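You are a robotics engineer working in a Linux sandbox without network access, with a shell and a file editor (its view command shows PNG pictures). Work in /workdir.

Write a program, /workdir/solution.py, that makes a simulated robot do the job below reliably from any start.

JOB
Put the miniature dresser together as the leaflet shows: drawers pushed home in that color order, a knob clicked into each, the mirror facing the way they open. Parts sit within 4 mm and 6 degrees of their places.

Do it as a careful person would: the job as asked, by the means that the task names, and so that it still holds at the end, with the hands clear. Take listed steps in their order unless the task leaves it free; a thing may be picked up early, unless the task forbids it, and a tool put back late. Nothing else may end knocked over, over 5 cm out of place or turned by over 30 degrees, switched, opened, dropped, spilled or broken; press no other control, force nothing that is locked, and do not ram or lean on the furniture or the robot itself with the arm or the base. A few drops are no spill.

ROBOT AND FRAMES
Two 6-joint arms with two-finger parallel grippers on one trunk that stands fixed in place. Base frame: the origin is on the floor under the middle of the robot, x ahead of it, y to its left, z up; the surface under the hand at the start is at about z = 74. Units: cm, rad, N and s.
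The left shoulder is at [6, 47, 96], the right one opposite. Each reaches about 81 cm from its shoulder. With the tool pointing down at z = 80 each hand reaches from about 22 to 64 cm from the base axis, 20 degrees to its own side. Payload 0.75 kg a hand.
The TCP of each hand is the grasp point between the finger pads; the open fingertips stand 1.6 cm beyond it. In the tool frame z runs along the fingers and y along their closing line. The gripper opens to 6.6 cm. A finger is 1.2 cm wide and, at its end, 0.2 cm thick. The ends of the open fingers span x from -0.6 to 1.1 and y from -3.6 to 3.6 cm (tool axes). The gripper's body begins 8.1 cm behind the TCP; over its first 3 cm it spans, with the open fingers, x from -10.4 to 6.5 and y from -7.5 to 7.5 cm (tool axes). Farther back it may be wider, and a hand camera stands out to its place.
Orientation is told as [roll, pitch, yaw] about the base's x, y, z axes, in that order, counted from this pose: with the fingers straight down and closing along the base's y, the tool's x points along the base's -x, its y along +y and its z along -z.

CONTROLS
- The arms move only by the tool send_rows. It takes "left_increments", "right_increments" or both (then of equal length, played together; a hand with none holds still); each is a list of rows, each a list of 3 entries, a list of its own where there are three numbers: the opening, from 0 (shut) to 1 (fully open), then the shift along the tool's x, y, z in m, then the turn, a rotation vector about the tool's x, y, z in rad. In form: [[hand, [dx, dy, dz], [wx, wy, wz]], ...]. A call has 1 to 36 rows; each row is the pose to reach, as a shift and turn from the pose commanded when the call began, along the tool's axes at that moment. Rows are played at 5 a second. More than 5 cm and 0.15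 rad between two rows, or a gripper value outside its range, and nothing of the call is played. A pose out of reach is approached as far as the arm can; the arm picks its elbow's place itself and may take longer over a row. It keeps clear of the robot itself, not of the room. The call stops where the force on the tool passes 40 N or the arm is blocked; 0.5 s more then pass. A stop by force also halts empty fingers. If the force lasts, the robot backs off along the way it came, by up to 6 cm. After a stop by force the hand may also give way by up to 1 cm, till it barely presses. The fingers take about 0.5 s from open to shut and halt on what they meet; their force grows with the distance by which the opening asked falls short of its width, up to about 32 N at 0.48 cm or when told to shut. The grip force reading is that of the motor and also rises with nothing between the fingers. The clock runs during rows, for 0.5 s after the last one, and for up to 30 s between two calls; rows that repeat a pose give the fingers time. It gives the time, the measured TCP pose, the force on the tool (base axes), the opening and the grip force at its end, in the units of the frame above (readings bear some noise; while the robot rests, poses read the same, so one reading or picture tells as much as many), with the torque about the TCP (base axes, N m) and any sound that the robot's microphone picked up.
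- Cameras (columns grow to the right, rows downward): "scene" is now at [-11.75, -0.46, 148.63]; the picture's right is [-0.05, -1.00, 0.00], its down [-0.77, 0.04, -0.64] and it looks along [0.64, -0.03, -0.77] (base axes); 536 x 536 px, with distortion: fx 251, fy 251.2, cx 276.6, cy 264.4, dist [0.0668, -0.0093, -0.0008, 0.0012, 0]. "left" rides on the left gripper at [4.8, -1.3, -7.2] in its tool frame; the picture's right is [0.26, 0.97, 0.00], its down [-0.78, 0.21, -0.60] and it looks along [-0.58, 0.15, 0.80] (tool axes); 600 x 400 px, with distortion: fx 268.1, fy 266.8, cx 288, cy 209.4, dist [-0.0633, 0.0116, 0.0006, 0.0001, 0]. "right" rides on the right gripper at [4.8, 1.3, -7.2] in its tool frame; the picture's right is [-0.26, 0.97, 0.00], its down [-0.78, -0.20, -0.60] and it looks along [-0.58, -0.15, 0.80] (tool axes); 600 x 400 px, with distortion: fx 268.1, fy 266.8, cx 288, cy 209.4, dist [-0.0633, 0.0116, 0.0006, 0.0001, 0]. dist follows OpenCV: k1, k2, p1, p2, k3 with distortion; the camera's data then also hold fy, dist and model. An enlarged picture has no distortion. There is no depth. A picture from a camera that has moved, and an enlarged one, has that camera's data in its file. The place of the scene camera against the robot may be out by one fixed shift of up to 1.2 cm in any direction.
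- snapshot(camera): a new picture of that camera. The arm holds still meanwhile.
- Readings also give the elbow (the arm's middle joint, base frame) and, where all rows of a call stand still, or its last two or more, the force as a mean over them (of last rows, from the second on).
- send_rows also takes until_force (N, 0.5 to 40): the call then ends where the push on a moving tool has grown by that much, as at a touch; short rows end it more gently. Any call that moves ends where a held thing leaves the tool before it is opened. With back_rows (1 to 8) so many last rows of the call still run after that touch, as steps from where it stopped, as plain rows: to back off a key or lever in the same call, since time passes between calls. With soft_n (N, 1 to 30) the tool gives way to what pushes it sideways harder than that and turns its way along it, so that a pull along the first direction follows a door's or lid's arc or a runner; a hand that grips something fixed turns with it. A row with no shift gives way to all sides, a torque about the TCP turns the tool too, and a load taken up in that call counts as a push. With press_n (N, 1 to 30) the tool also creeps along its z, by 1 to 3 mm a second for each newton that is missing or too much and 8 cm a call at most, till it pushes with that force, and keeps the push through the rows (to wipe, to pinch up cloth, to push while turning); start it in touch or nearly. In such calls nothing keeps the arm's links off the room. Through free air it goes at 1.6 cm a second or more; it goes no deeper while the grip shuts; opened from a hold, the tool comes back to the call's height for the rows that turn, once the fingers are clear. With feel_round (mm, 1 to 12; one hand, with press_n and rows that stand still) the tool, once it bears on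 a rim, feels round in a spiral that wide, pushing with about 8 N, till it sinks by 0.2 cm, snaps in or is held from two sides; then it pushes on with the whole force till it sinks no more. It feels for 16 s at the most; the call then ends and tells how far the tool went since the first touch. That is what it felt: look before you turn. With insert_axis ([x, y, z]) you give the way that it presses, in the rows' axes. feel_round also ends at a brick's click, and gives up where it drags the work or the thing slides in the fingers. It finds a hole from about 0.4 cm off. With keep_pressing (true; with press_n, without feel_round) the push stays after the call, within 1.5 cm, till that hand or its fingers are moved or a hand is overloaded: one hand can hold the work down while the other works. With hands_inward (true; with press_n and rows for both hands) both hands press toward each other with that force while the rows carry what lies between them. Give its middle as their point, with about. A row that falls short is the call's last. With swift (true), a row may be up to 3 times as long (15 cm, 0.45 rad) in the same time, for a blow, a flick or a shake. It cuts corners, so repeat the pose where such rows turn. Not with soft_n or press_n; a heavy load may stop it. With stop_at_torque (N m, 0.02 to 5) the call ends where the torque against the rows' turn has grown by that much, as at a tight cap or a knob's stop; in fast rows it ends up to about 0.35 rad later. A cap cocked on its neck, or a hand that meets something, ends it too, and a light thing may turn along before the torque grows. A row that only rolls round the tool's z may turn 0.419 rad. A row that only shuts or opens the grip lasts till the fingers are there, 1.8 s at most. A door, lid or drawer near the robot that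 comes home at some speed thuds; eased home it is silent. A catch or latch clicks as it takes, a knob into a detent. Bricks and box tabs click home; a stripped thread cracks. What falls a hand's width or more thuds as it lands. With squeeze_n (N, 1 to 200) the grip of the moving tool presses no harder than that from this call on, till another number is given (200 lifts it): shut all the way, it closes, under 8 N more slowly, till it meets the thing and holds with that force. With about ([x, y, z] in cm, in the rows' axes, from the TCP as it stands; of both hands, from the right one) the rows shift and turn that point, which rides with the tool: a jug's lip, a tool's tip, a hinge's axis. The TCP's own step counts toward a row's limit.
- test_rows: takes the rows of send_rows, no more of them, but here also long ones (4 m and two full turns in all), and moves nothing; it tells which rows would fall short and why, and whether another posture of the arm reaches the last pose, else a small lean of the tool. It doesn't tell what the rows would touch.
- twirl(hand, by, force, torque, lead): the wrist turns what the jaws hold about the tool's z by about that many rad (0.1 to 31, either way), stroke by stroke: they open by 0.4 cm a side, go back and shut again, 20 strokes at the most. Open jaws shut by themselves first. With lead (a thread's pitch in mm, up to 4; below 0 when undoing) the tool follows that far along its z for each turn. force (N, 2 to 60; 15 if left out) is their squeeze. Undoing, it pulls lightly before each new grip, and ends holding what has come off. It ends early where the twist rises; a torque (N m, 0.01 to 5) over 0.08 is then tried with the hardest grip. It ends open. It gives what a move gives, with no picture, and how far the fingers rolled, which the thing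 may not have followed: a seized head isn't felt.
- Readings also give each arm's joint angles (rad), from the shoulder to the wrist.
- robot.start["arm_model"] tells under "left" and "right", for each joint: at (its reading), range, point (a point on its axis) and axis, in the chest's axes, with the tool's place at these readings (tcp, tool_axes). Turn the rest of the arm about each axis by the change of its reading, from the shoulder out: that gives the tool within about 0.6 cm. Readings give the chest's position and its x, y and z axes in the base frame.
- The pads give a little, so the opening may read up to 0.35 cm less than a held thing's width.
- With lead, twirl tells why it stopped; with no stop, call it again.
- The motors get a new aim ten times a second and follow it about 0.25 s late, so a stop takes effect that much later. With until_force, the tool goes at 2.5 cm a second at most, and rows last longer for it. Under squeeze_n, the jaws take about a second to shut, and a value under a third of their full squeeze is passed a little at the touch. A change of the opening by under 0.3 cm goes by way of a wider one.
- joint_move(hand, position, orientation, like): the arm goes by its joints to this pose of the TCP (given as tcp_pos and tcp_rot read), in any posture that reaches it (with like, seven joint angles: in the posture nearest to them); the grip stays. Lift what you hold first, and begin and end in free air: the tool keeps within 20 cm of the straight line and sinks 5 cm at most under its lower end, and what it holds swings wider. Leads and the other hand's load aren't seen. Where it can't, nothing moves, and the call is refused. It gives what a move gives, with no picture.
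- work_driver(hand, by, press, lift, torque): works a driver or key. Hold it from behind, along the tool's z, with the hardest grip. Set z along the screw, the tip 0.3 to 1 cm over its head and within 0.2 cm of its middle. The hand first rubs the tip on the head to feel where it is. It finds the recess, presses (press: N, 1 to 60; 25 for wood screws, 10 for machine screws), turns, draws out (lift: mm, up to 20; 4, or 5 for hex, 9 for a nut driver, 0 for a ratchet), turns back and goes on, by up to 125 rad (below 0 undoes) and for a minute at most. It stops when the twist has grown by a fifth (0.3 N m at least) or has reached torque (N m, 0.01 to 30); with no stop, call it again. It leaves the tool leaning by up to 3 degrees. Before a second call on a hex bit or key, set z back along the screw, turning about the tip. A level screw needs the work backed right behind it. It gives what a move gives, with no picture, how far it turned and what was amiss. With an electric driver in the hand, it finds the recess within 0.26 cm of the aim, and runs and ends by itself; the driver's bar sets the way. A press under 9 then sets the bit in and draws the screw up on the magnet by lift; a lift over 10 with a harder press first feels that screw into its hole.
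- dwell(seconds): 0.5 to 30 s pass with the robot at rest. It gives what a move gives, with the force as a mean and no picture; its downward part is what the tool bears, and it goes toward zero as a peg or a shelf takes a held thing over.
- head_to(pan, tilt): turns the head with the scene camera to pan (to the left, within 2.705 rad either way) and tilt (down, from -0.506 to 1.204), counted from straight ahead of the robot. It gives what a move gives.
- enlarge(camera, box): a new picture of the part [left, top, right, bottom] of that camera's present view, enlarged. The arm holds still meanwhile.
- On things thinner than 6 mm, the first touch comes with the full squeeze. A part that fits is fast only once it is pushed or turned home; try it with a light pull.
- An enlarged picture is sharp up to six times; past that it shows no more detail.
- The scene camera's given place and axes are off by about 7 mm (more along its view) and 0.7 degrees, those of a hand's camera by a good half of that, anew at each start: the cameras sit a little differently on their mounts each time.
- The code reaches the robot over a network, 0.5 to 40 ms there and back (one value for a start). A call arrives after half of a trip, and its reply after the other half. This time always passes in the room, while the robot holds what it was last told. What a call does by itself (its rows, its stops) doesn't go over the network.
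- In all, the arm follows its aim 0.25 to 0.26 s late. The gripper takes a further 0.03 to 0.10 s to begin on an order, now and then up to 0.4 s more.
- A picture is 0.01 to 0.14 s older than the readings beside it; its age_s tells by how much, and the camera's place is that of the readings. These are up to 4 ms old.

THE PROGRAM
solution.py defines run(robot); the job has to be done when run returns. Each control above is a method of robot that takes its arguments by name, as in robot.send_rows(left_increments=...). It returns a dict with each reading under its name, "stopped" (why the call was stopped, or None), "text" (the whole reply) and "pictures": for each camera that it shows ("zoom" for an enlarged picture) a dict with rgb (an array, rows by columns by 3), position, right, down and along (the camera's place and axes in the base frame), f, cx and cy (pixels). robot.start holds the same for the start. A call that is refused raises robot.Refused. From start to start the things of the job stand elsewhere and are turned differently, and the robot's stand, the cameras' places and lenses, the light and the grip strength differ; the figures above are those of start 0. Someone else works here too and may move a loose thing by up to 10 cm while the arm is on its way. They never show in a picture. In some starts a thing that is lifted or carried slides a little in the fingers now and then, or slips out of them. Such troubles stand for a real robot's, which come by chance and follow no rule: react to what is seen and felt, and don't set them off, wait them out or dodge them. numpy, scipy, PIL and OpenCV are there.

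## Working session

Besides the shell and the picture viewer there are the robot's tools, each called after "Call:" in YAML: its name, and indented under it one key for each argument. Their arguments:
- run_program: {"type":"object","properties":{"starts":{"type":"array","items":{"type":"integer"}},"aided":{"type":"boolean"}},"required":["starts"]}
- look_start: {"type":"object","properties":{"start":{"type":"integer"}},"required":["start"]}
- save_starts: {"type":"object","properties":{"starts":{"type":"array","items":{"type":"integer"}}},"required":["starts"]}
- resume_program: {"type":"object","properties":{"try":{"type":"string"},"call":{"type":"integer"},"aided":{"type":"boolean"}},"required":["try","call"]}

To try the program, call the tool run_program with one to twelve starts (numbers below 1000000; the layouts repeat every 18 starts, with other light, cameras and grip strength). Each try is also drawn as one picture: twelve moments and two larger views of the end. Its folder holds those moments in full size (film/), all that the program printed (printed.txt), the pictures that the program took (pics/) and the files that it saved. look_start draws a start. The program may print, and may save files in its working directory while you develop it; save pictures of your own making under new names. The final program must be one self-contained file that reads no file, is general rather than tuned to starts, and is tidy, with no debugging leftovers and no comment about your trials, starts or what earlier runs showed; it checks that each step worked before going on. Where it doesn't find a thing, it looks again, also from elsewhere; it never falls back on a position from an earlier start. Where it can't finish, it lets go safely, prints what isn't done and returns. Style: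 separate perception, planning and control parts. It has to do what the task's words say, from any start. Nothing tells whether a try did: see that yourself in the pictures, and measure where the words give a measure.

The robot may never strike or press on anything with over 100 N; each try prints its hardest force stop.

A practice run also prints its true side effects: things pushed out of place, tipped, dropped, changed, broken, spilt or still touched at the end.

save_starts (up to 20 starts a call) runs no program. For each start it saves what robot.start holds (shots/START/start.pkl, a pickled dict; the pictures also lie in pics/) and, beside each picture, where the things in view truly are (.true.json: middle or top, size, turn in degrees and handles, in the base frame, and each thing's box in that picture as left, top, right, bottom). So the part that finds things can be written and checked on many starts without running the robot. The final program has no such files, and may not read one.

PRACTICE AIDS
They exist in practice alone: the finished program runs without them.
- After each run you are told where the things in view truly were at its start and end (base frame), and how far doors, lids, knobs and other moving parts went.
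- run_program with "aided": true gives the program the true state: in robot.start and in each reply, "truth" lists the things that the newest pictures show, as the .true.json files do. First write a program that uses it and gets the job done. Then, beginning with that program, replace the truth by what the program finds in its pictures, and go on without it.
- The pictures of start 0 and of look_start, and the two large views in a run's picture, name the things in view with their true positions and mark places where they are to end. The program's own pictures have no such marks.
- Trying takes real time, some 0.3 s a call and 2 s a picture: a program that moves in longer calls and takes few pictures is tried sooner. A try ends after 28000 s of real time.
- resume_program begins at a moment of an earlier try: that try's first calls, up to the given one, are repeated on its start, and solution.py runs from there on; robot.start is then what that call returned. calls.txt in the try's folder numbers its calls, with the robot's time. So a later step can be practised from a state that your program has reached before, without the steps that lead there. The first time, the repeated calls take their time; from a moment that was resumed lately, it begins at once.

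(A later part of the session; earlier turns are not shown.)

Call:
run_program:
  starts: [120,121,122,123,124,125,126,127,128,129]

```text
start 120: the program ran to its end; ended at 456 s after 325 calls; force stops 0; side effects: none; picture: runs/037_start120/film.png
truly, at the start (base frame, cm): miniature dresser middle [52.4, 2.6, 85.7], turned 99.0 degrees; shelf board middle [45.0, -13.7, 78.6], turned -90.0 degrees; shelf board middle [51.0, -13.7, 78.6], turned -90.0 degrees; shelf board middle [57.0, -13.7, 78.6], turned -90.0 degrees; dresser top middle [54.2, -28.7, 75.2], turned -1.0 degrees; oval mirror middle [39.0, -13.7, 78.3], turned -90.0 degrees; blue drawer middle [37.8, 6.7, 78.4], turned -62.0 degrees; teal drawer middle [58.6, 29.1, 78.4], turned 97.0 degrees; green drawer middle [43.2, 27.8, 78.4], turned 78.0 degrees; cream drawer middle [55.5, 16.8, 78.4], turned -90.0 degrees; copper knob middle [31.9, -26.6, 75.4], turned 8.0 degrees; copper knob middle [35.1, -31.8, 75.4], turned 7.0 degrees; copper knob middle [35.0, -2.0, 75.4], turned -67.0 degrees; copper knob middle [45.8, -23.0, 74.9], turned 89.0 degrees; leaflet middle [69.1, 20.3, 99.5], turned -90.0 degrees; door key middle [41.2, 42.5, 77.5], turned -90.0 degrees
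truly, at the end (base frame, cm): miniature dresser middle [45.3, 2.6, 85.7], turned -91.0 degrees; shelf board middle [45.1, 2.6, 82.7], turned -91.0 degrees; shelf board middle [45.1, 2.6, 87.4], turned -91.0 degrees; shelf board middle [45.1, 2.6, 92.1], turned -91.0 degrees; dresser top middle [46.8, -24.1, 76.8], turned -1.0 degrees; oval mirror middle [39.0, -13.7, 78.3], turned -90.0 degrees; blue drawer middle [30.5, 19.5, 78.4], turned 89.0 degrees; teal drawer middle [58.6, 29.1, 78.4], turned 97.0 degrees; green drawer middle [43.2, 27.8, 78.4], turned 78.0 degrees; cream drawer middle [55.5, 16.8, 78.4], turned -90.0 degrees; copper knob middle [31.9, -26.6, 75.4], turned 8.0 degrees; copper knob middle [35.1, -31.8, 75.4], turned 7.0 degrees; copper knob middle [42.6, -30.7, 75.8], turned 21.0 degrees; door key middle [41.2, 42.5, 77.5], turned -90.0 degrees; red t-shirt middle [41.6, -52.8, 77.4], its own corners (two of the hem, then the upper outer ends) [[32.8, -49.4, 74.2], [42.8, -62.1, 74.1], [45.2, -54.5, 74.1], [37.6, -44.3, 74.1]], the middle of its top edge [48.5, -48.2, 75.0], 21% lying open; thumb nut middle [38.0, 49.0, 74.8], turned 90.0 degrees
fit the top: the right arm stopped: stopped in row 10 (right hand): the held thing left the tool; the commanded pose is now the measured one
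fit the top: no way to move the top
fit the top: no way to move the top
fit the top: no way to move the top
fit the top: no way to move the top
fit the top: no way to move the top
fit the top: no way to move the top
Not done: fit the top; fit the cream drawer; fit the green drawer; fit the teal drawer; fit the blue drawer; make sure of shelf 3; make sure of shelf 2; fit the blue drawer's knob; fit the teal drawer's knob; fit the green drawer's knob; fit the cream drawer's knob; fit the mirror

start 121: the program ran to its end; ended at 1476 s after 779 calls; force stops 0; side effects: none; picture: runs/037_start121/film.png
truly, at the start (base frame, cm): miniature dresser middle [53.9, 7.2, 85.7], turned -87.0 degrees; shelf board middle [45.0, -8.7, 78.6], turned -90.0 degrees; shelf board middle [51.0, -8.7, 78.6], turned -90.0 degrees; shelf board middle [57.0, -8.7, 78.6], turned -90.0 degrees; dresser top middle [54.6, -23.5, 75.2], turned 0.0 degrees; oval mirror middle [39.0, -8.7, 78.3], turned -90.0 degrees; blue drawer middle [47.6, 21.5, 78.4], turned -156.0 degrees; teal drawer middle [47.3, 39.2, 78.4], turned -52.0 degrees; green drawer middle [32.8, 13.4, 78.4], turned -101.0 degrees; cream drawer middle [35.7, 29.6, 78.4], turned 55.0 degrees; copper knob middle [33.1, -26.9, 75.4], turned 135.0 degrees; copper knob middle [43.9, 6.3, 75.4], turned -4.0 degrees; copper knob middle [45.9, -26.3, 74.8], turned 91.0 degrees; leaflet middle [69.2, 25.3, 99.5], turned -90.0 degrees; door key middle [41.3, 47.5, 77.5], turned -90.0 degrees
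truly, at the end (base frame, cm): miniature dresser middle [47.3, 6.5, 85.7], turned -88.0 degrees; shelf board middle [47.0, 6.6, 82.7], turned -88.0 degrees; shelf board middle [47.0, 6.5, 87.4], turned -88.0 degrees; shelf board middle [47.0, 6.6, 92.1], turned -88.0 degrees; dresser top middle [47.2, 6.5, 97.8], turned -88.0 degrees; oval mirror middle [48.4, 6.6, 101.7], turned -89.0 degrees; blue drawer middle [47.0, 6.6, 80.3], turned -88.0 degrees; teal drawer middle [47.0, 6.6, 85.0], turned -88.0 degrees; green drawer middle [47.0, 6.6, 89.7], turned -88.0 degrees; cream drawer middle [47.0, 6.6, 94.4], turned -88.0 degrees; copper knob middle [42.0, 6.5, 80.3], turned 92.0 degrees; copper knob middle [42.0, 6.5, 89.7], turned -88.0 degrees; copper knob middle [42.0, 6.5, 85.0], turned 92.0 degrees; copper knob middle [42.0, 6.5, 94.4], turned -88.0 degrees; door key middle [41.3, 47.5, 77.5], turned -90.0 degrees; red t-shirt middle [41.6, -47.8, 77.4], its own corners (two of the hem, then the upper outer ends) [[32.8, -44.4, 74.2], [42.8, -57.1, 74.1], [45.2, -49.5, 74.1], [37.6, -39.3, 74.1]], the middle of its top edge [48.5, -43.3, 75.0], 21% lying open
fit the mirror: the mirror does not go in
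The dresser is together.

start 122: the program ran to its end; ended at 997 s after 616 calls; force stops 0; side effects: none; picture: runs/037_start122/film.png
truly, at the start (base frame, cm): miniature dresser middle [49.2, 9.7, 85.7], turned -85.0 degrees; shelf board middle [40.0, -8.7, 78.6], turned -90.0 degrees; shelf board middle [46.0, -8.7, 78.6], turned -90.0 degrees; shelf board middle [52.0, -8.7, 78.6], turned -90.0 degrees; dresser top middle [49.3, -23.5, 75.2], turned 3.0 degrees; oval mirror middle [34.0, -8.7, 78.3], turned -90.0 degrees; blue drawer middle [35.8, 20.0, 78.4], turned 7.0 degrees; teal drawer middle [47.0, 34.3, 78.4], turned 42.0 degrees; green drawer middle [34.3, 37.1, 78.4], turned -3.0 degrees; cream drawer middle [50.5, 21.0, 78.4], turned 179.0 degrees; copper knob middle [29.1, -9.8, 75.4], turned -172.0 degrees; copper knob middle [33.4, 6.3, 75.4], turned 146.0 degrees; copper knob middle [38.9, -28.6, 75.4], turned 91.0 degrees; copper knob middle [35.6, -17.1, 75.4], turned -26.0 degrees; leaflet middle [64.2, 25.3, 99.5], turned -90.0 degrees; door key middle [36.3, 47.5, 77.5], turned -90.0 degrees
truly, at the end (base frame, cm): miniature dresser middle [47.7, 6.2, 85.7], turned -87.0 degrees; shelf board middle [47.4, 6.3, 82.7], turned -87.0 degrees; shelf board middle [47.4, 6.2, 87.4], turned -87.0 degrees; shelf board middle [47.4, 6.3, 92.1], turned -87.0 degrees; dresser top middle [47.7, 6.3, 97.8], turned -87.0 degrees; oval mirror middle [48.8, 6.3, 101.7], turned -88.0 degrees; blue drawer middle [47.5, 6.3, 80.3], turned -87.0 degrees; teal drawer middle [47.5, 6.3, 85.0], turned -87.0 degrees; green drawer middle [47.5, 6.3, 89.7], turned -87.0 degrees; cream drawer middle [47.5, 6.3, 94.4], turned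 -87.0 degrees; copper knob middle [42.4, 6.0, 89.7], turned -87.0 degrees; copper knob middle [42.4, 6.0, 85.0], turned -87.0 degrees; copper knob middle [42.4, 6.0, 80.3], turned 93.0 degrees; copper knob middle [42.4, 6.0, 94.4], turned 93.0 degrees; door key middle [36.3, 47.5, 77.5], turned -90.0 degrees; red t-shirt middle [36.6, -47.8, 77.4], its own corners (two of the hem, then the upper outer ends) [[27.8, -44.4, 74.2], [37.8, -57.1, 74.1], [40.2, -49.5, 74.1], [32.6, -39.3, 74.1]], the middle of its top edge [43.5, -43.3, 75.0], 21% lying open
The dresser is together.

start 123: the program ran to its end; ended at 1143 s after 702 calls; force stops 0; side effects: none; picture: runs/037_start123/film.png
truly, at the start (base frame, cm): miniature dresser middle [52.6, 3.3, 85.7], turned 93.0 degrees; shelf board middle [45.0, -13.7, 78.6], turned -90.0 degrees; shelf board middle [51.0, -13.7, 78.6], turned -90.0 degrees; shelf board middle [57.0, -13.7, 78.6], turned -90.0 degrees; dresser top middle [52.9, -28.2, 75.2], turned -4.0 degrees; oval mirror middle [39.0, -13.7, 78.3], turned -90.0 degrees; blue drawer middle [36.5, -0.1, 78.4], turned -125.0 degrees; teal drawer middle [58.5, 19.0, 78.4], turned -85.0 degrees; green drawer middle [45.6, 30.0, 78.4], turned 34.0 degrees; cream drawer middle [45.6, 19.2, 78.4], turned 20.0 degrees; copper knob middle [37.5, -25.7, 75.8], turned 90.0 degrees; copper knob middle [40.1, -21.7, 75.4], turned -116.0 degrees; copper knob middle [36.0, -14.4, 75.4], turned 38.0 degrees; copper knob middle [44.4, 3.3, 75.4], turned 2.0 degrees; leaflet middle [69.2, 20.3, 99.5], turned -90.0 degrees; door key middle [41.3, 42.5, 77.5], turned -90.0 degrees
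truly, at the end (base frame, cm): miniature dresser middle [45.6, 1.3, 85.7], turned -91.0 degrees; shelf board middle [45.3, 1.4, 82.7], turned -91.0 degrees; shelf board middle [45.3, 1.4, 87.4], turned -91.0 degrees; shelf board middle [45.3, 1.4, 92.1], turned -91.0 degrees; dresser top middle [45.5, 1.4, 97.8], turned -91.0 degrees; oval mirror middle [46.7, 1.3, 101.7], turned -91.0 degrees; blue drawer middle [45.3, 1.4, 80.3], turned -91.0 degrees; teal drawer middle [45.3, 1.4, 85.0], turned -91.0 degrees; green drawer middle [45.3, 1.4, 89.7], turned -91.0 degrees; cream drawer middle [45.3, 1.4, 94.4], turned -91.0 degrees; copper knob middle [40.3, 1.5, 80.3], turned 89.0 degrees; copper knob middle [40.3, 1.5, 94.4], turned -91.0 degrees; copper knob middle [40.3, 1.5, 85.0], turned -91.0 degrees; copper knob middle [40.3, 1.5, 89.7], turned 89.0 degrees; door key middle [41.3, 42.5, 77.5], turned -90.0 degrees; thumb nut middle [38.0, 49.0, 74.8], turned 90.0 degrees
The dresser is together.

start 124: the program ran to its end; ended at 1303 s after 635 calls; force stops 0; side effects: none; picture: runs/037_start124/film.png
truly, at the start (base frame, cm): miniature dresser middle [38.3, 1.7, 85.7], turned -119.0 degrees; shelf board middle [40.0, -18.7, 78.6], turned -90.0 degrees; shelf board middle [46.0, -18.7, 78.6], turned -90.0 degrees; shelf board middle [52.0, -18.7, 78.6], turned -90.0 degrees; dresser top middle [46.3, -38.8, 75.2], turned 177.0 degrees; oval mirror middle [34.0, -18.7, 78.3], turned -90.0 degrees; blue drawer middle [29.9, 27.1, 78.4], turned -79.0 degrees; teal drawer middle [34.0, 14.5, 78.4], turned -1.0 degrees; green drawer middle [46.7, 26.4, 78.4], turned 9.0 degrees; cream drawer middle [52.8, 3.9, 78.4],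 turned 40.0 degrees; copper knob middle [30.3, -25.7, 75.4], turned 170.0 degrees; copper knob middle [27.6, -39.4, 75.4], turned -100.0 degrees; copper knob middle [27.2, -35.2, 75.4], turned -75.0 degrees; copper knob middle [27.2, -12.0, 75.4], turned -129.0 degrees; leaflet middle [64.2, 15.3, 99.5], turned -90.0 degrees; door key middle [36.2, 37.5, 77.5], turned -90.0 degrees
truly, at the end (base frame, cm): miniature dresser middle [45.2, -2.4, 85.7], turned -93.0 degrees; shelf board middle [45.0, -2.4, 82.7], turned 87.0 degrees; shelf board middle [44.9, -2.4, 87.4], turned -92.0 degrees; shelf board middle [44.9, -2.4, 92.1], turned -92.0 degrees; dresser top middle [45.1, -2.4, 97.8], turned -92.0 degrees; oval mirror middle [46.3, -2.4, 101.7], turned -92.0 degrees; blue drawer middle [45.0, -2.3, 80.3], turned -92.0 degrees; teal drawer middle [45.0, -2.3, 85.0], turned -92.0 degrees; green drawer middle [45.0, -2.3, 89.7], turned -93.0 degrees; cream drawer middle [45.0, -2.3, 94.4], turned -93.0 degrees; copper knob middle [39.9, -2.1, 89.7], turned 87.0 degrees; copper knob middle [39.9, -2.1, 94.4], turned 87.0 degrees; copper knob middle [39.9, -2.1, 80.3], turned -92.0 degrees; copper knob middle [39.9, -2.1, 85.0], turned 87.0 degrees; door key middle [36.2, 37.5, 77.5], turned -90.0 degrees; thumb nut middle [33.0, 44.0, 74.8], turned 90.0 degrees
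The dresser is together.

start 125: the program ran to its end; ended at 1187 s after 720 calls; force stops 0; side effects: none; picture: runs/037_start125/film.png
truly, at the start (base frame, cm): miniature dresser middle [52.0, 7.3, 85.7], turned -73.0 degrees; shelf board middle [45.0, -13.7, 78.6], turned -90.0 degrees; shelf board middle [51.0, -13.7, 78.6], turned -90.0 degrees; shelf board middle [57.0, -13.7, 78.6], turned -90.0 degrees; dresser top middle [54.5, -28.4, 75.2], turned 0.0 degrees; oval mirror middle [39.0, -13.7, 78.3], turned -90.0 degrees; blue drawer middle [37.6, 15.3, 78.4], turned 120.0 degrees; teal drawer middle [51.3, 32.5, 78.4], turned 118.0 degrees; green drawer middle [35.0, 32.7, 78.4], turned -50.0 degrees; cream drawer middle [53.9, 20.8, 78.4], turned -164.0 degrees; copper knob middle [33.2, -5.8, 75.4], turned 116.0 degrees; copper knob middle [32.3, -25.0, 75.4], turned 115.0 degrees; copper knob middle [34.1, -16.8, 75.4], turned -157.0 degrees; copper knob middle [34.2, 5.8, 75.4], turned -74.0 degrees; leaflet middle [69.3, 17.6, 99.5], turned -90.0 degrees; door key middle [41.2, 42.5, 77.5], turned -90.0 degrees
truly, at the end (base frame, cm): miniature dresser middle [45.8, 2.0, 85.7], turned -89.0 degrees; shelf board middle [45.5, 2.0, 82.7], turned -89.0 degrees; shelf board middle [45.5, 2.0, 87.4], turned -89.0 degrees; shelf board middle [45.5, 2.0, 92.1], turned -89.0 degrees; dresser top middle [45.7, 2.1, 97.8], turned -89.0 degrees; oval mirror middle [46.9, 2.1, 101.7], turned -89.0 degrees; blue drawer middle [45.5, 2.1, 80.3], turned -89.0 degrees; teal drawer middle [45.5, 2.1, 85.0], turned -89.0 degrees; green drawer middle [45.5, 2.1, 89.7], turned -89.0 degrees; cream drawer middle [45.5, 2.1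, 94.4], turned -89.0 degrees; copper knob middle [40.5, 2.1, 94.4], turned 91.0 degrees; copper knob middle [40.5, 2.1, 85.0], turned 91.0 degrees; copper knob middle [40.5, 2.1, 80.3], turned 91.0 degrees; copper knob middle [40.5, 2.1, 89.7], turned -89.0 degrees; door key middle [41.2, 42.5, 77.5], turned -90.0 degrees; red t-shirt middle [41.6, -52.8, 77.4], its own corners (two of the hem, then the upper outer ends) [[32.8, -49.4, 74.2], [42.8, -62.1, 74.1], [45.2, -54.5, 74.1], [37.6, -44.3, 74.1]], the middle of its top edge [48.5, -48.2, 75.0], 21% lying open
stand the carcass up: the left arm stopped: stopped in row 12 (left hand): the held thing left the tool; the commanded pose is now the measured one
The dresser is together.

start 126: the program ran to its end; ended at 1073 s after 628 calls; force stops 0; side effects: none; picture: runs/037_start126/film.png
truly, at the start (base frame, cm): miniature dresser middle [37.4, 2.5, 85.7], turned -9.0 degrees; shelf board middle [40.0, -18.7, 78.6], turned -90.0 degrees; shelf board middle [46.0, -18.7, 78.6], turned -90.0 degrees; shelf board middle [52.0, -18.7, 78.6], turned -90.0 degrees; dresser top middle [48.5, -33.8, 75.2], turned -2.0 degrees; oval mirror middle [34.0, -18.7, 78.3], turned -90.0 degrees; blue drawer middle [33.8, 16.3, 78.4], turned 115.0 degrees; teal drawer middle [53.1, 27.4, 78.4], turned 60.0 degrees; green drawer middle [40.1, 28.6, 78.4], turned 42.0 degrees; cream drawer middle [45.0, 14.9, 78.4], turned -36.0 degrees; copper knob middle [37.0, -27.2, 75.4], turned 13.0 degrees; copper knob middle [32.5, -35.7, 75.8], turned 90.0 degrees; copper knob middle [27.4, -33.9, 75.4], turned -15.0 degrees; leaflet middle [64.2, 15.3, 99.5], turned -90.0 degrees; door key middle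 [36.2, 37.5, 77.5], turned -90.0 degrees
truly, at the end (base frame, cm): miniature dresser middle [45.2, 0.1, 85.7], turned -91.0 degrees; shelf board middle [44.9, 0.1, 82.7], turned 89.0 degrees; shelf board middle [44.9, 0.1, 87.4], turned -91.0 degrees; shelf board middle [44.9, 0.1, 92.1], turned -91.0 degrees; dresser top middle [45.2, 0.1, 97.8], turned -91.0 degrees; oval mirror middle [46.3, 0.1, 101.7], turned -91.0 degrees; blue drawer middle [44.9, 0.2, 80.3], turned -91.0 degrees; teal drawer middle [44.9, 0.2, 85.0], turned -91.0 degrees; green drawer middle [44.9, 0.2, 89.7], turned -91.0 degrees; cream drawer middle [44.9, 0.2, 94.4], turned -91.0 degrees; copper knob middle [39.9, 0.3, 89.7], turned 89.0 degrees; copper knob middle [39.9, 0.3, 94.4], turned 89.0 degrees; copper knob middle [39.9, 0.3, 80.3], turned -91.0 degrees; copper knob middle [39.9, 0.3, 85.0], turned 89.0 degrees; door key middle [36.2, 37.5, 77.5], turned -90.0 degrees; thumb nut middle [33.0, 44.0, 74.8], turned 90.0 degrees
The dresser is together.

start 127: the program ran to its end; ended at 1159 s after 688 calls; force stops 0; side effects: none; picture: runs/037_start127/film.png
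truly, at the start (base frame, cm): miniature dresser middle [49.8, -2.2, 85.7], turned -90.0 degrees; shelf board middle [40.0, -18.7, 78.6], turned -90.0 degrees; shelf board middle [46.0, -18.7, 78.6], turned -90.0 degrees; shelf board middle [52.0, -18.7, 78.6], turned -90.0 degrees; dresser top middle [49.4, -32.7, 75.2], turned -2.0 degrees; oval mirror middle [34.0, -18.7, 78.3], turned -90.0 degrees; blue drawer middle [40.3, 14.9, 78.4], turned -176.0 degrees; teal drawer middle [48.6, 23.1, 78.4], turned -8.0 degrees; green drawer middle [33.3, 26.4, 78.4], turned -172.0 degrees; cream drawer middle [53.3, 12.2, 78.4], turned -102.0 degrees; copper knob middle [27.9, -29.1, 75.4], turned 157.0 degrees; copper knob middle [36.3, -40.7, 75.4], turned -108.0 degrees; copper knob middle [36.4, -0.8, 75.4], turned -36.0 degrees; copper knob middle [29.0, -16.3, 75.4], turned 127.0 degrees; leaflet middle [64.1, 13.9, 99.5], turned -90.0 degrees; door key middle [36.2, 37.5, 77.5], turned -90.0 degrees
truly, at the end (base frame, cm): miniature dresser middle [47.1, -3.4, 85.7], turned -88.0 degrees; shelf board middle [46.8, -3.3, 82.7], turned 92.0 degrees; shelf board middle [46.8, -3.4, 87.4], turned -88.0 degrees; shelf board middle [46.8, -3.4, 92.1], turned -88.0 degrees; dresser top middle [46.9, -3.4, 97.8], turned -88.0 degrees; oval mirror middle [48.1, -3.4, 101.7], turned -89.0 degrees; blue drawer middle [46.8, -3.3, 80.3], turned -88.0 degrees; teal drawer middle [46.8, -3.3, 85.0], turned -88.0 degrees; green drawer middle [46.8, -3.3, 89.7], turned -88.0 degrees; cream drawer middle [46.8, -3.3, 94.4], turned -88.0 degrees; copper knob middle [41.8, -3.4, 89.7], turned 92.0 degrees; copper knob middle [41.8, -3.4, 80.3], turned -88.0 degrees; copper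 knob middle [41.8, -3.4, 94.4], turned 92.0 degrees; copper knob middle [41.8, -3.4, 85.0], turned 92.0 degrees; door key middle [36.2, 37.5, 77.5], turned -90.0 degrees; thumb nut middle [33.0, 44.0, 74.8], turned 90.0 degrees
The dresser is together.

start 128: the program ran to its end; ended at 1658 s after 848 calls; force stops 0; side effects: none; picture: runs/037_start128/film.png
truly, at the start (base frame, cm): miniature dresser middle [49.8, -12.2, 85.7], turned -90.0 degrees; shelf board middle [40.0, -28.7, 78.6], turned -90.0 degrees; shelf board middle [46.0, -28.7, 78.6], turned -90.0 degrees; shelf board middle [52.0, -28.7, 78.6], turned -90.0 degrees; dresser top middle [49.5, -43.4, 75.2], turned 0.0 degrees; oval mirror middle [34.0, -28.7, 78.3], turned -90.0 degrees; blue drawer middle [35.7, 15.0, 78.4], turned -90.0 degrees; teal drawer middle [50.6, 15.7, 78.4], turned 76.0 degrees; green drawer middle [30.2, -2.3, 78.4], turned 117.0 degrees; cream drawer middle [45.8, 2.2, 78.4], turned -31.0 degrees; copper knob middle [29.5, -25.7, 75.4], turned -25.0 degrees; copper knob middle [37.5, -16.1, 75.4], turned 32.0 degrees; copper knob middle [27.5, -31.6, 75.4], turned -159.0 degrees; leaflet middle [64.2, 5.3, 99.5], turned -90.0 degrees; door key middle [36.3, 27.5, 77.5], turned -90.0 degrees; thumb nut middle [33.0, 34.0, 74.8], turned 90.0 degrees
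truly, at the end (base frame, cm): miniature dresser middle [46.5, -11.6, 85.7], turned -96.0 degrees; shelf board middle [46.3, -11.6, 82.7], turned -96.0 degrees; shelf board middle [46.3, -11.6, 87.4], turned 84.0 degrees; shelf board middle [46.3, -11.6, 92.1], turned -96.0 degrees; dresser top middle [46.4, -11.7, 97.8], turned -96.0 degrees; oval mirror middle [34.0, -28.7, 78.3], turned -90.0 degrees; blue drawer middle [46.3, -11.5, 80.3], turned -96.0 degrees; teal drawer middle [46.2, -11.5, 85.0], turned -95.0 degrees; green drawer middle [46.3, -11.5, 89.7], turned -96.0 degrees; cream drawer middle [46.3, -11.6, 94.4], turned -96.0 degrees; copper knob middle [41.3, -11.0, 80.3], turned -96.0 degrees; copper knob middle [25.6, -38.0, 74.8], turned 89.0 degrees; copper knob middle [55.1, -28.3, 75.4], turned -68.0 degrees; copper knob middle [37.5, -40.6, 75.8], turned 112.0 degrees; thumb nut middle [33.0, 39.5, 74.8], turned 90.0 degrees; door key middle [36.3, 27.5, 77.5], turned -90.0 degrees
lay the carcass down: the knob is not where it was thought to be
fit the cream drawer: the fingers missed the cream
fit the teal drawer: the fingers missed the teal
fit the teal drawer: the fingers missed the teal
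fit the teal drawer: the fingers missed the teal
fit the blue drawer: the fingers missed the blue
fit the blue drawer: the fingers missed the blue
fit the blue drawer: the fingers missed the blue
fit the blue drawer: the fingers missed the blue
fit the blue drawer: the fingers missed the blue
fit the blue drawer: the blue drawer does not go home
fit the blue drawer's knob: the hand is held up on its way to the top
fit the teal drawer's knob: the hand is held up on its way to the top
fit the teal drawer's knob: the hand is held up on its way to the top
fit the teal drawer's knob: the hand is held up on its way to the top
fit the teal drawer's knob: the hand is held up on its way to the top
fit the teal drawer's knob: the hand is held up on its way to the top
fit the teal drawer's knob: the hand is held up on its way to the top
fit the teal drawer's knob: the hand is held up on its way to the top
Not done: fit the teal drawer's knob; fit the green drawer's knob; fit the cream drawer's knob; fit the mirror

start 129: the program ran to its end; ended at 1181 s after 681 calls; force stops 0; side effects: none; picture: runs/037_start129/film.png
truly, at the start (base frame, cm): miniature dresser middle [55.3, -8.7, 85.7], turned -93.0 degrees; shelf board middle [45.0, -23.7, 78.6], turned -90.0 degrees; shelf board middle [51.0, -23.7, 78.6], turned -90.0 degrees; shelf board middle [57.0, -23.7, 78.6], turned -90.0 degrees; dresser top middle [53.2, -42.1, 75.2], turned -163.0 degrees; oval mirror middle [39.0, -23.7, 78.3], turned -90.0 degrees; blue drawer middle [42.0, 20.4, 78.4], turned 111.0 degrees; teal drawer middle [50.0, 4.0, 78.4], turned 2.0 degrees; green drawer middle [57.6, 19.2, 78.4], turned 99.0 degrees; cream drawer middle [45.8, -6.8, 78.4], turned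 92.0 degrees; copper knob middle [42.1, -32.2, 75.4], turned -130.0 degrees; copper knob middle [37.5, -40.7, 75.8], turned 90.0 degrees; copper knob middle [32.0, -38.3, 75.4], turned 56.0 degrees; copper knob middle [36.8, -11.4, 75.4], turned 109.0 degrees; red t-shirt middle [41.6, -62.8, 77.4], its own corners (two of the hem, then the upper outer ends) [[32.8, -59.4, 74.2], [42.8, -72.1, 74.1], [45.2, -64.5, 74.1], [37.6, -54.3, 74.1]], the middle of its top edge [48.5, -58.3, 75.0], 21% lying open; door key middle [41.3, 32.5, 77.5], turned -90.0 degrees
truly, at the end (base frame, cm): miniature dresser middle [44.9, -7.9, 85.7], turned -91.0 degrees; shelf board middle [44.6, -7.9, 82.7], turned 89.0 degrees; shelf board middle [44.6, -7.9, 87.4], turned -91.0 degrees; shelf board middle [44.6, -7.9, 92.1], turned -91.0 degrees; dresser top middle [44.8, -7.9, 97.8], turned -91.0 degrees; oval mirror middle [46.0, -7.9, 101.7], turned -91.0 degrees; blue drawer middle [44.6, -7.8, 80.3], turned -91.0 degrees; teal drawer middle [44.6, -7.8, 85.0], turned -91.0 degrees; green drawer middle [44.6, -7.8, 89.7], turned -91.0 degrees; cream drawer middle [44.6, -7.8, 94.4], turned -91.0 degrees; copper knob middle [39.6, -7.8, 85.0], turned -91.0 degrees; copper knob middle [39.6, -7.8, 94.4], turned 89.0 degrees; copper knob middle [39.6, -7.8, 80.3], turned 89.0 degrees; copper knob middle [39.6, -7.8, 89.7], turned 89.0 degrees; door key middle [41.3, 32.5, 77.5], turned -90.0 degrees; thumb nut middle [38.0, 39.0, 74.8], turned 90.0 degrees
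fit the blue drawer: the blue has shifted in the fingers
The dresser is together.
```

```bash
cd /workdir; wc -l solution.py; ls runs | tail -12; cat runs/037_start128/printed.txt | head -60
```

```text
2951 solution.py
035_start119
036_start112
037_start120
037_start121
037_start122
037_start123
037_start124
037_start125
037_start126
037_start127
037_start128
037_start129
lay the carcass down: the knob is not where it was thought to be
fit the cream drawer: the fingers missed the cream
fit the teal drawer: the fingers missed the teal
fit the teal drawer: the fingers missed the teal
fit the teal drawer: the fingers missed the teal
fit the blue drawer: the fingers missed the blue
fit the blue drawer: the fingers missed the blue
fit the blue drawer: the fingers missed the blue
fit the blue drawer: the fingers missed the blue
fit the blue drawer: the fingers missed the blue
fit the blue drawer: the blue drawer does not go home
fit the blue drawer's knob: the hand is held up on its way to the top
fit the teal drawer's knob: the hand is held up on its way to the top
fit the teal drawer's knob: the hand is held up on its way to the top
fit the teal drawer's knob: the hand is held up on its way to the top
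fit the teal drawer's knob: the hand is held up on its way to the top
fit the teal drawer's knob: the hand is held up on its way to the top
fit the teal drawer's knob: the hand is held up on its way to the top
fit the teal drawer's knob: the hand is held up on its way to the top
Not done: fit the teal drawer's knob; fit the green drawer's knob; fit the cream drawer's knob; fit the mirror
```

Call:
run_program:
  starts: [130,131]
  aided: false

```text
start 130: the program ran to its end; ended at 1374 s after 613 calls; force stops 0; side effects: none; picture: runs/038_start130/film.png
truly, at the start (base frame, cm): miniature dresser middle [44.7, 0.5, 85.7], turned 92.0 degrees; shelf board middle [40.0, -13.7, 78.6], turned -90.0 degrees; shelf board middle [46.0, -13.7, 78.6], turned -90.0 degrees; shelf board middle [52.0, -13.7, 78.6], turned -90.0 degrees; dresser top middle [49.5, -28.4, 75.2], turned 0.0 degrees; oval mirror middle [34.0, -13.7, 78.3], turned -90.0 degrees; blue drawer middle [35.9, 16.8, 78.4], turned -178.0 degrees; teal drawer middle [46.0, 25.5, 78.4], turned 81.0 degrees; green drawer middle [34.9, 33.1, 78.4], turned -125.0 degrees; cream drawer middle [51.6, 11.8, 78.4], turned -171.0 degrees; copper knob middle [30.3, 9.9, 75.4], turned 65.0 degrees; copper knob middle [28.1, -31.6, 75.4], turned -76.0 degrees; copper knob middle [32.5, -2.6, 75.4], turned 136.0 degrees; leaflet middle [64.2, 20.3, 99.5], turned -90.0 degrees; door key middle [36.3, 42.5, 77.5], turned -90.0 degrees
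truly, at the end (base frame, cm): miniature dresser middle [46.1, 2.6, 85.7], turned -90.0 degrees; shelf board middle [45.9, 2.6, 82.7], turned -90.0 degrees; shelf board middle [45.9, 2.6, 87.4], turned -90.0 degrees; shelf board middle [45.9, 2.6, 92.1], turned -90.0 degrees; dresser top middle [46.1, 2.7, 97.8], turned -90.0 degrees; oval mirror middle [34.0, -13.7, 78.3], turned -90.0 degrees; blue drawer middle [35.9, 16.8, 78.4], turned -178.0 degrees; teal drawer middle [46.9, 25.5, 78.4], turned 71.0 degrees; green drawer middle [44.8, 40.5, 77.5], turned 89.0 degrees; cream drawer middle [45.8, 2.5, 94.4], turned -90.0 degrees; copper knob middle [37.5, -25.7, 75.8], turned 154.0 degrees; copper knob middle [28.1, -31.6, 75.4], turned -76.0 degrees; copper knob middle [37.5, -30.7, 75.8], turned -89.0 degrees; copper knob middle [55.2, -12.9, 75.4], turned -175.0 degrees; door key middle [36.3, 42.5, 77.6], turned -87.0 degrees; red t-shirt middle [36.6, -52.8, 77.4], its own corners (two of the hem, then the upper outer ends) [[27.8, -49.4, 74.2], [37.8, -62.1, 74.1], [40.2, -54.5, 74.1], [32.6, -44.3, 74.1]], the middle of its top edge [43.5, -48.3, 75.0], 21% lying open
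fit the top: the top is not where it was thought to be
fit the green drawer: the left arm stopped: stopped in row 24 (left hand): the held thing left the tool; the commanded pose is now the measured one
fit the green drawer: no way to move the green
fit the green drawer: no way to move the green
fit the green drawer: no way to move the green
fit the green drawer: no way to move the green
fit the green drawer: no way to move the green
fit the green drawer: no way to move the green
Not done: fit the green drawer; fit the teal drawer; fit the blue drawer; make sure of shelf 3; make sure of shelf 2; fit the blue drawer's knob; fit the teal drawer's knob; fit the green drawer's knob; fit the cream drawer's knob; fit the mirror

start 131: the program ran to its end; ended at 1177 s after 710 calls; force stops 0; side effects: none; picture: runs/038_start131/film.png
truly, at the start (base frame, cm): miniature dresser middle [50.0, 1.8, 85.7], turned -89.0 degrees; shelf board middle [40.0, -13.7, 78.6], turned -90.0 degrees; shelf board middle [46.0, -13.7, 78.6], turned -90.0 degrees; shelf board middle [52.0, -13.7, 78.6], turned -90.0 degrees; dresser top middle [48.5, -29.8, 75.2], turned -5.0 degrees; oval mirror middle [34.0, -13.7, 78.3], turned -90.0 degrees; blue drawer middle [39.3, 2.6, 78.4], turned 109.0 degrees; teal drawer middle [51.9, 31.5, 78.4], turned -84.0 degrees; green drawer middle [33.2, 20.6, 78.4], turned -89.0 degrees; cream drawer middle [52.1, 13.4, 78.4], turned -12.0 degrees; copper knob middle [27.3, -30.2, 75.4], turned 20.0 degrees; copper knob middle [33.8, -22.1, 74.8], turned -178.0 degrees; copper knob middle [26.7, 6.7, 75.4], turned -89.0 degrees; leaflet middle [64.2, 20.3, 99.5], turned -90.0 degrees; door key middle [36.3, 42.5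, 77.5], turned -90.0 degrees
truly, at the end (base frame, cm): miniature dresser middle [45.7, 2.2, 85.7], turned -88.0 degrees; shelf board middle [45.4, 2.3, 82.7], turned -88.0 degrees; shelf board middle [45.4, 2.3, 87.4], turned -88.0 degrees; shelf board middle [45.4, 2.2, 92.1], turned -88.0 degrees; dresser top middle [45.6, 2.2, 97.8], turned -88.0 degrees; oval mirror middle [46.8, 2.3, 101.7], turned -88.0 degrees; blue drawer middle [45.4, 2.3, 80.3], turned -88.0 degrees; teal drawer middle [45.4, 2.3, 85.0], turned -88.0 degrees; green drawer middle [45.4, 2.3, 89.7], turned -88.0 degrees; cream drawer middle [45.4, 2.3, 94.4], turned -88.0 degrees; copper knob middle [40.4, 2.1, 80.3], turned -89.0 degrees; copper knob middle [40.4, 2.1, 94.4], turned 92.0 degrees; copper knob middle [40.4, 2.1, 85.0], turned -88.0 degrees; copper knob middle [40.4, 2.1, 89.7], turned 92.0 degrees; door key middle [36.3, 42.5, 77.5], turned -90.0 degrees; red t-shirt middle [36.6, -52.8, 77.4], its own corners (two of the hem, then the upper outer ends) [[27.8, -49.4, 74.2], [37.8, -62.1, 74.1], [40.2, -54.5, 74.1], [32.6, -44.3, 74.1]], the middle of its top edge [43.5, -48.3, 75.0], 21% lying open
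The dresser is together.
```

```bash
cd /workdir; ls -la solution.py; python -m py_compile solution.py && echo compiles; tail -5 runs/038_start130/calls.txt
```

```text
-rw-r--r-- 1 agent agent 160118 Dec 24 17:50 solution.py
compiles
609 1363.0 s send_rows
610 1363.0 s enlarge
611 1363.1 s enlarge
612 1363.1 s enlarge
613 1373.7 s enlarge
```

View /workdir/runs/038_start130/film.png

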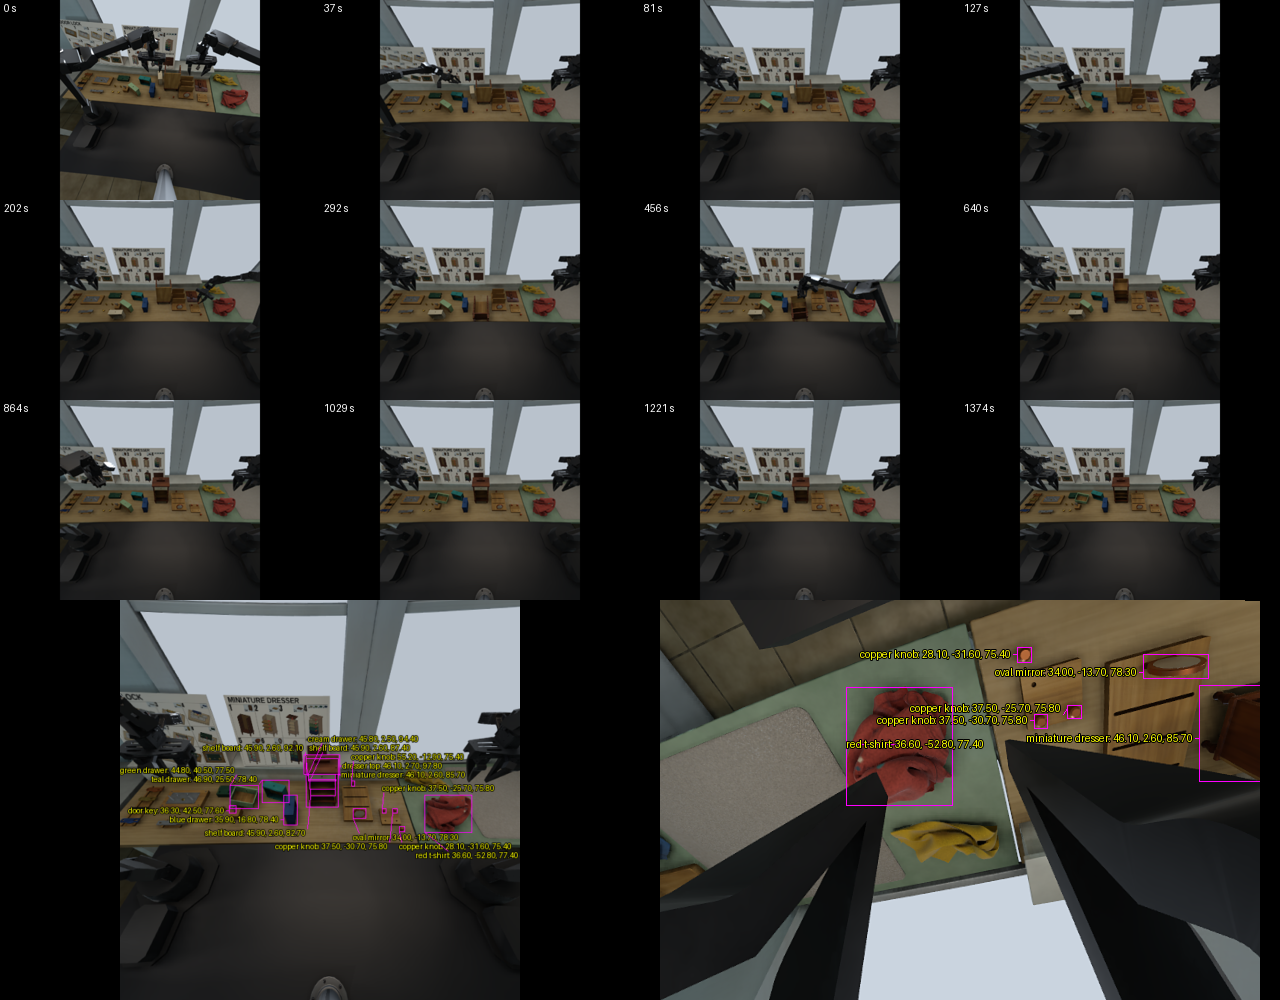

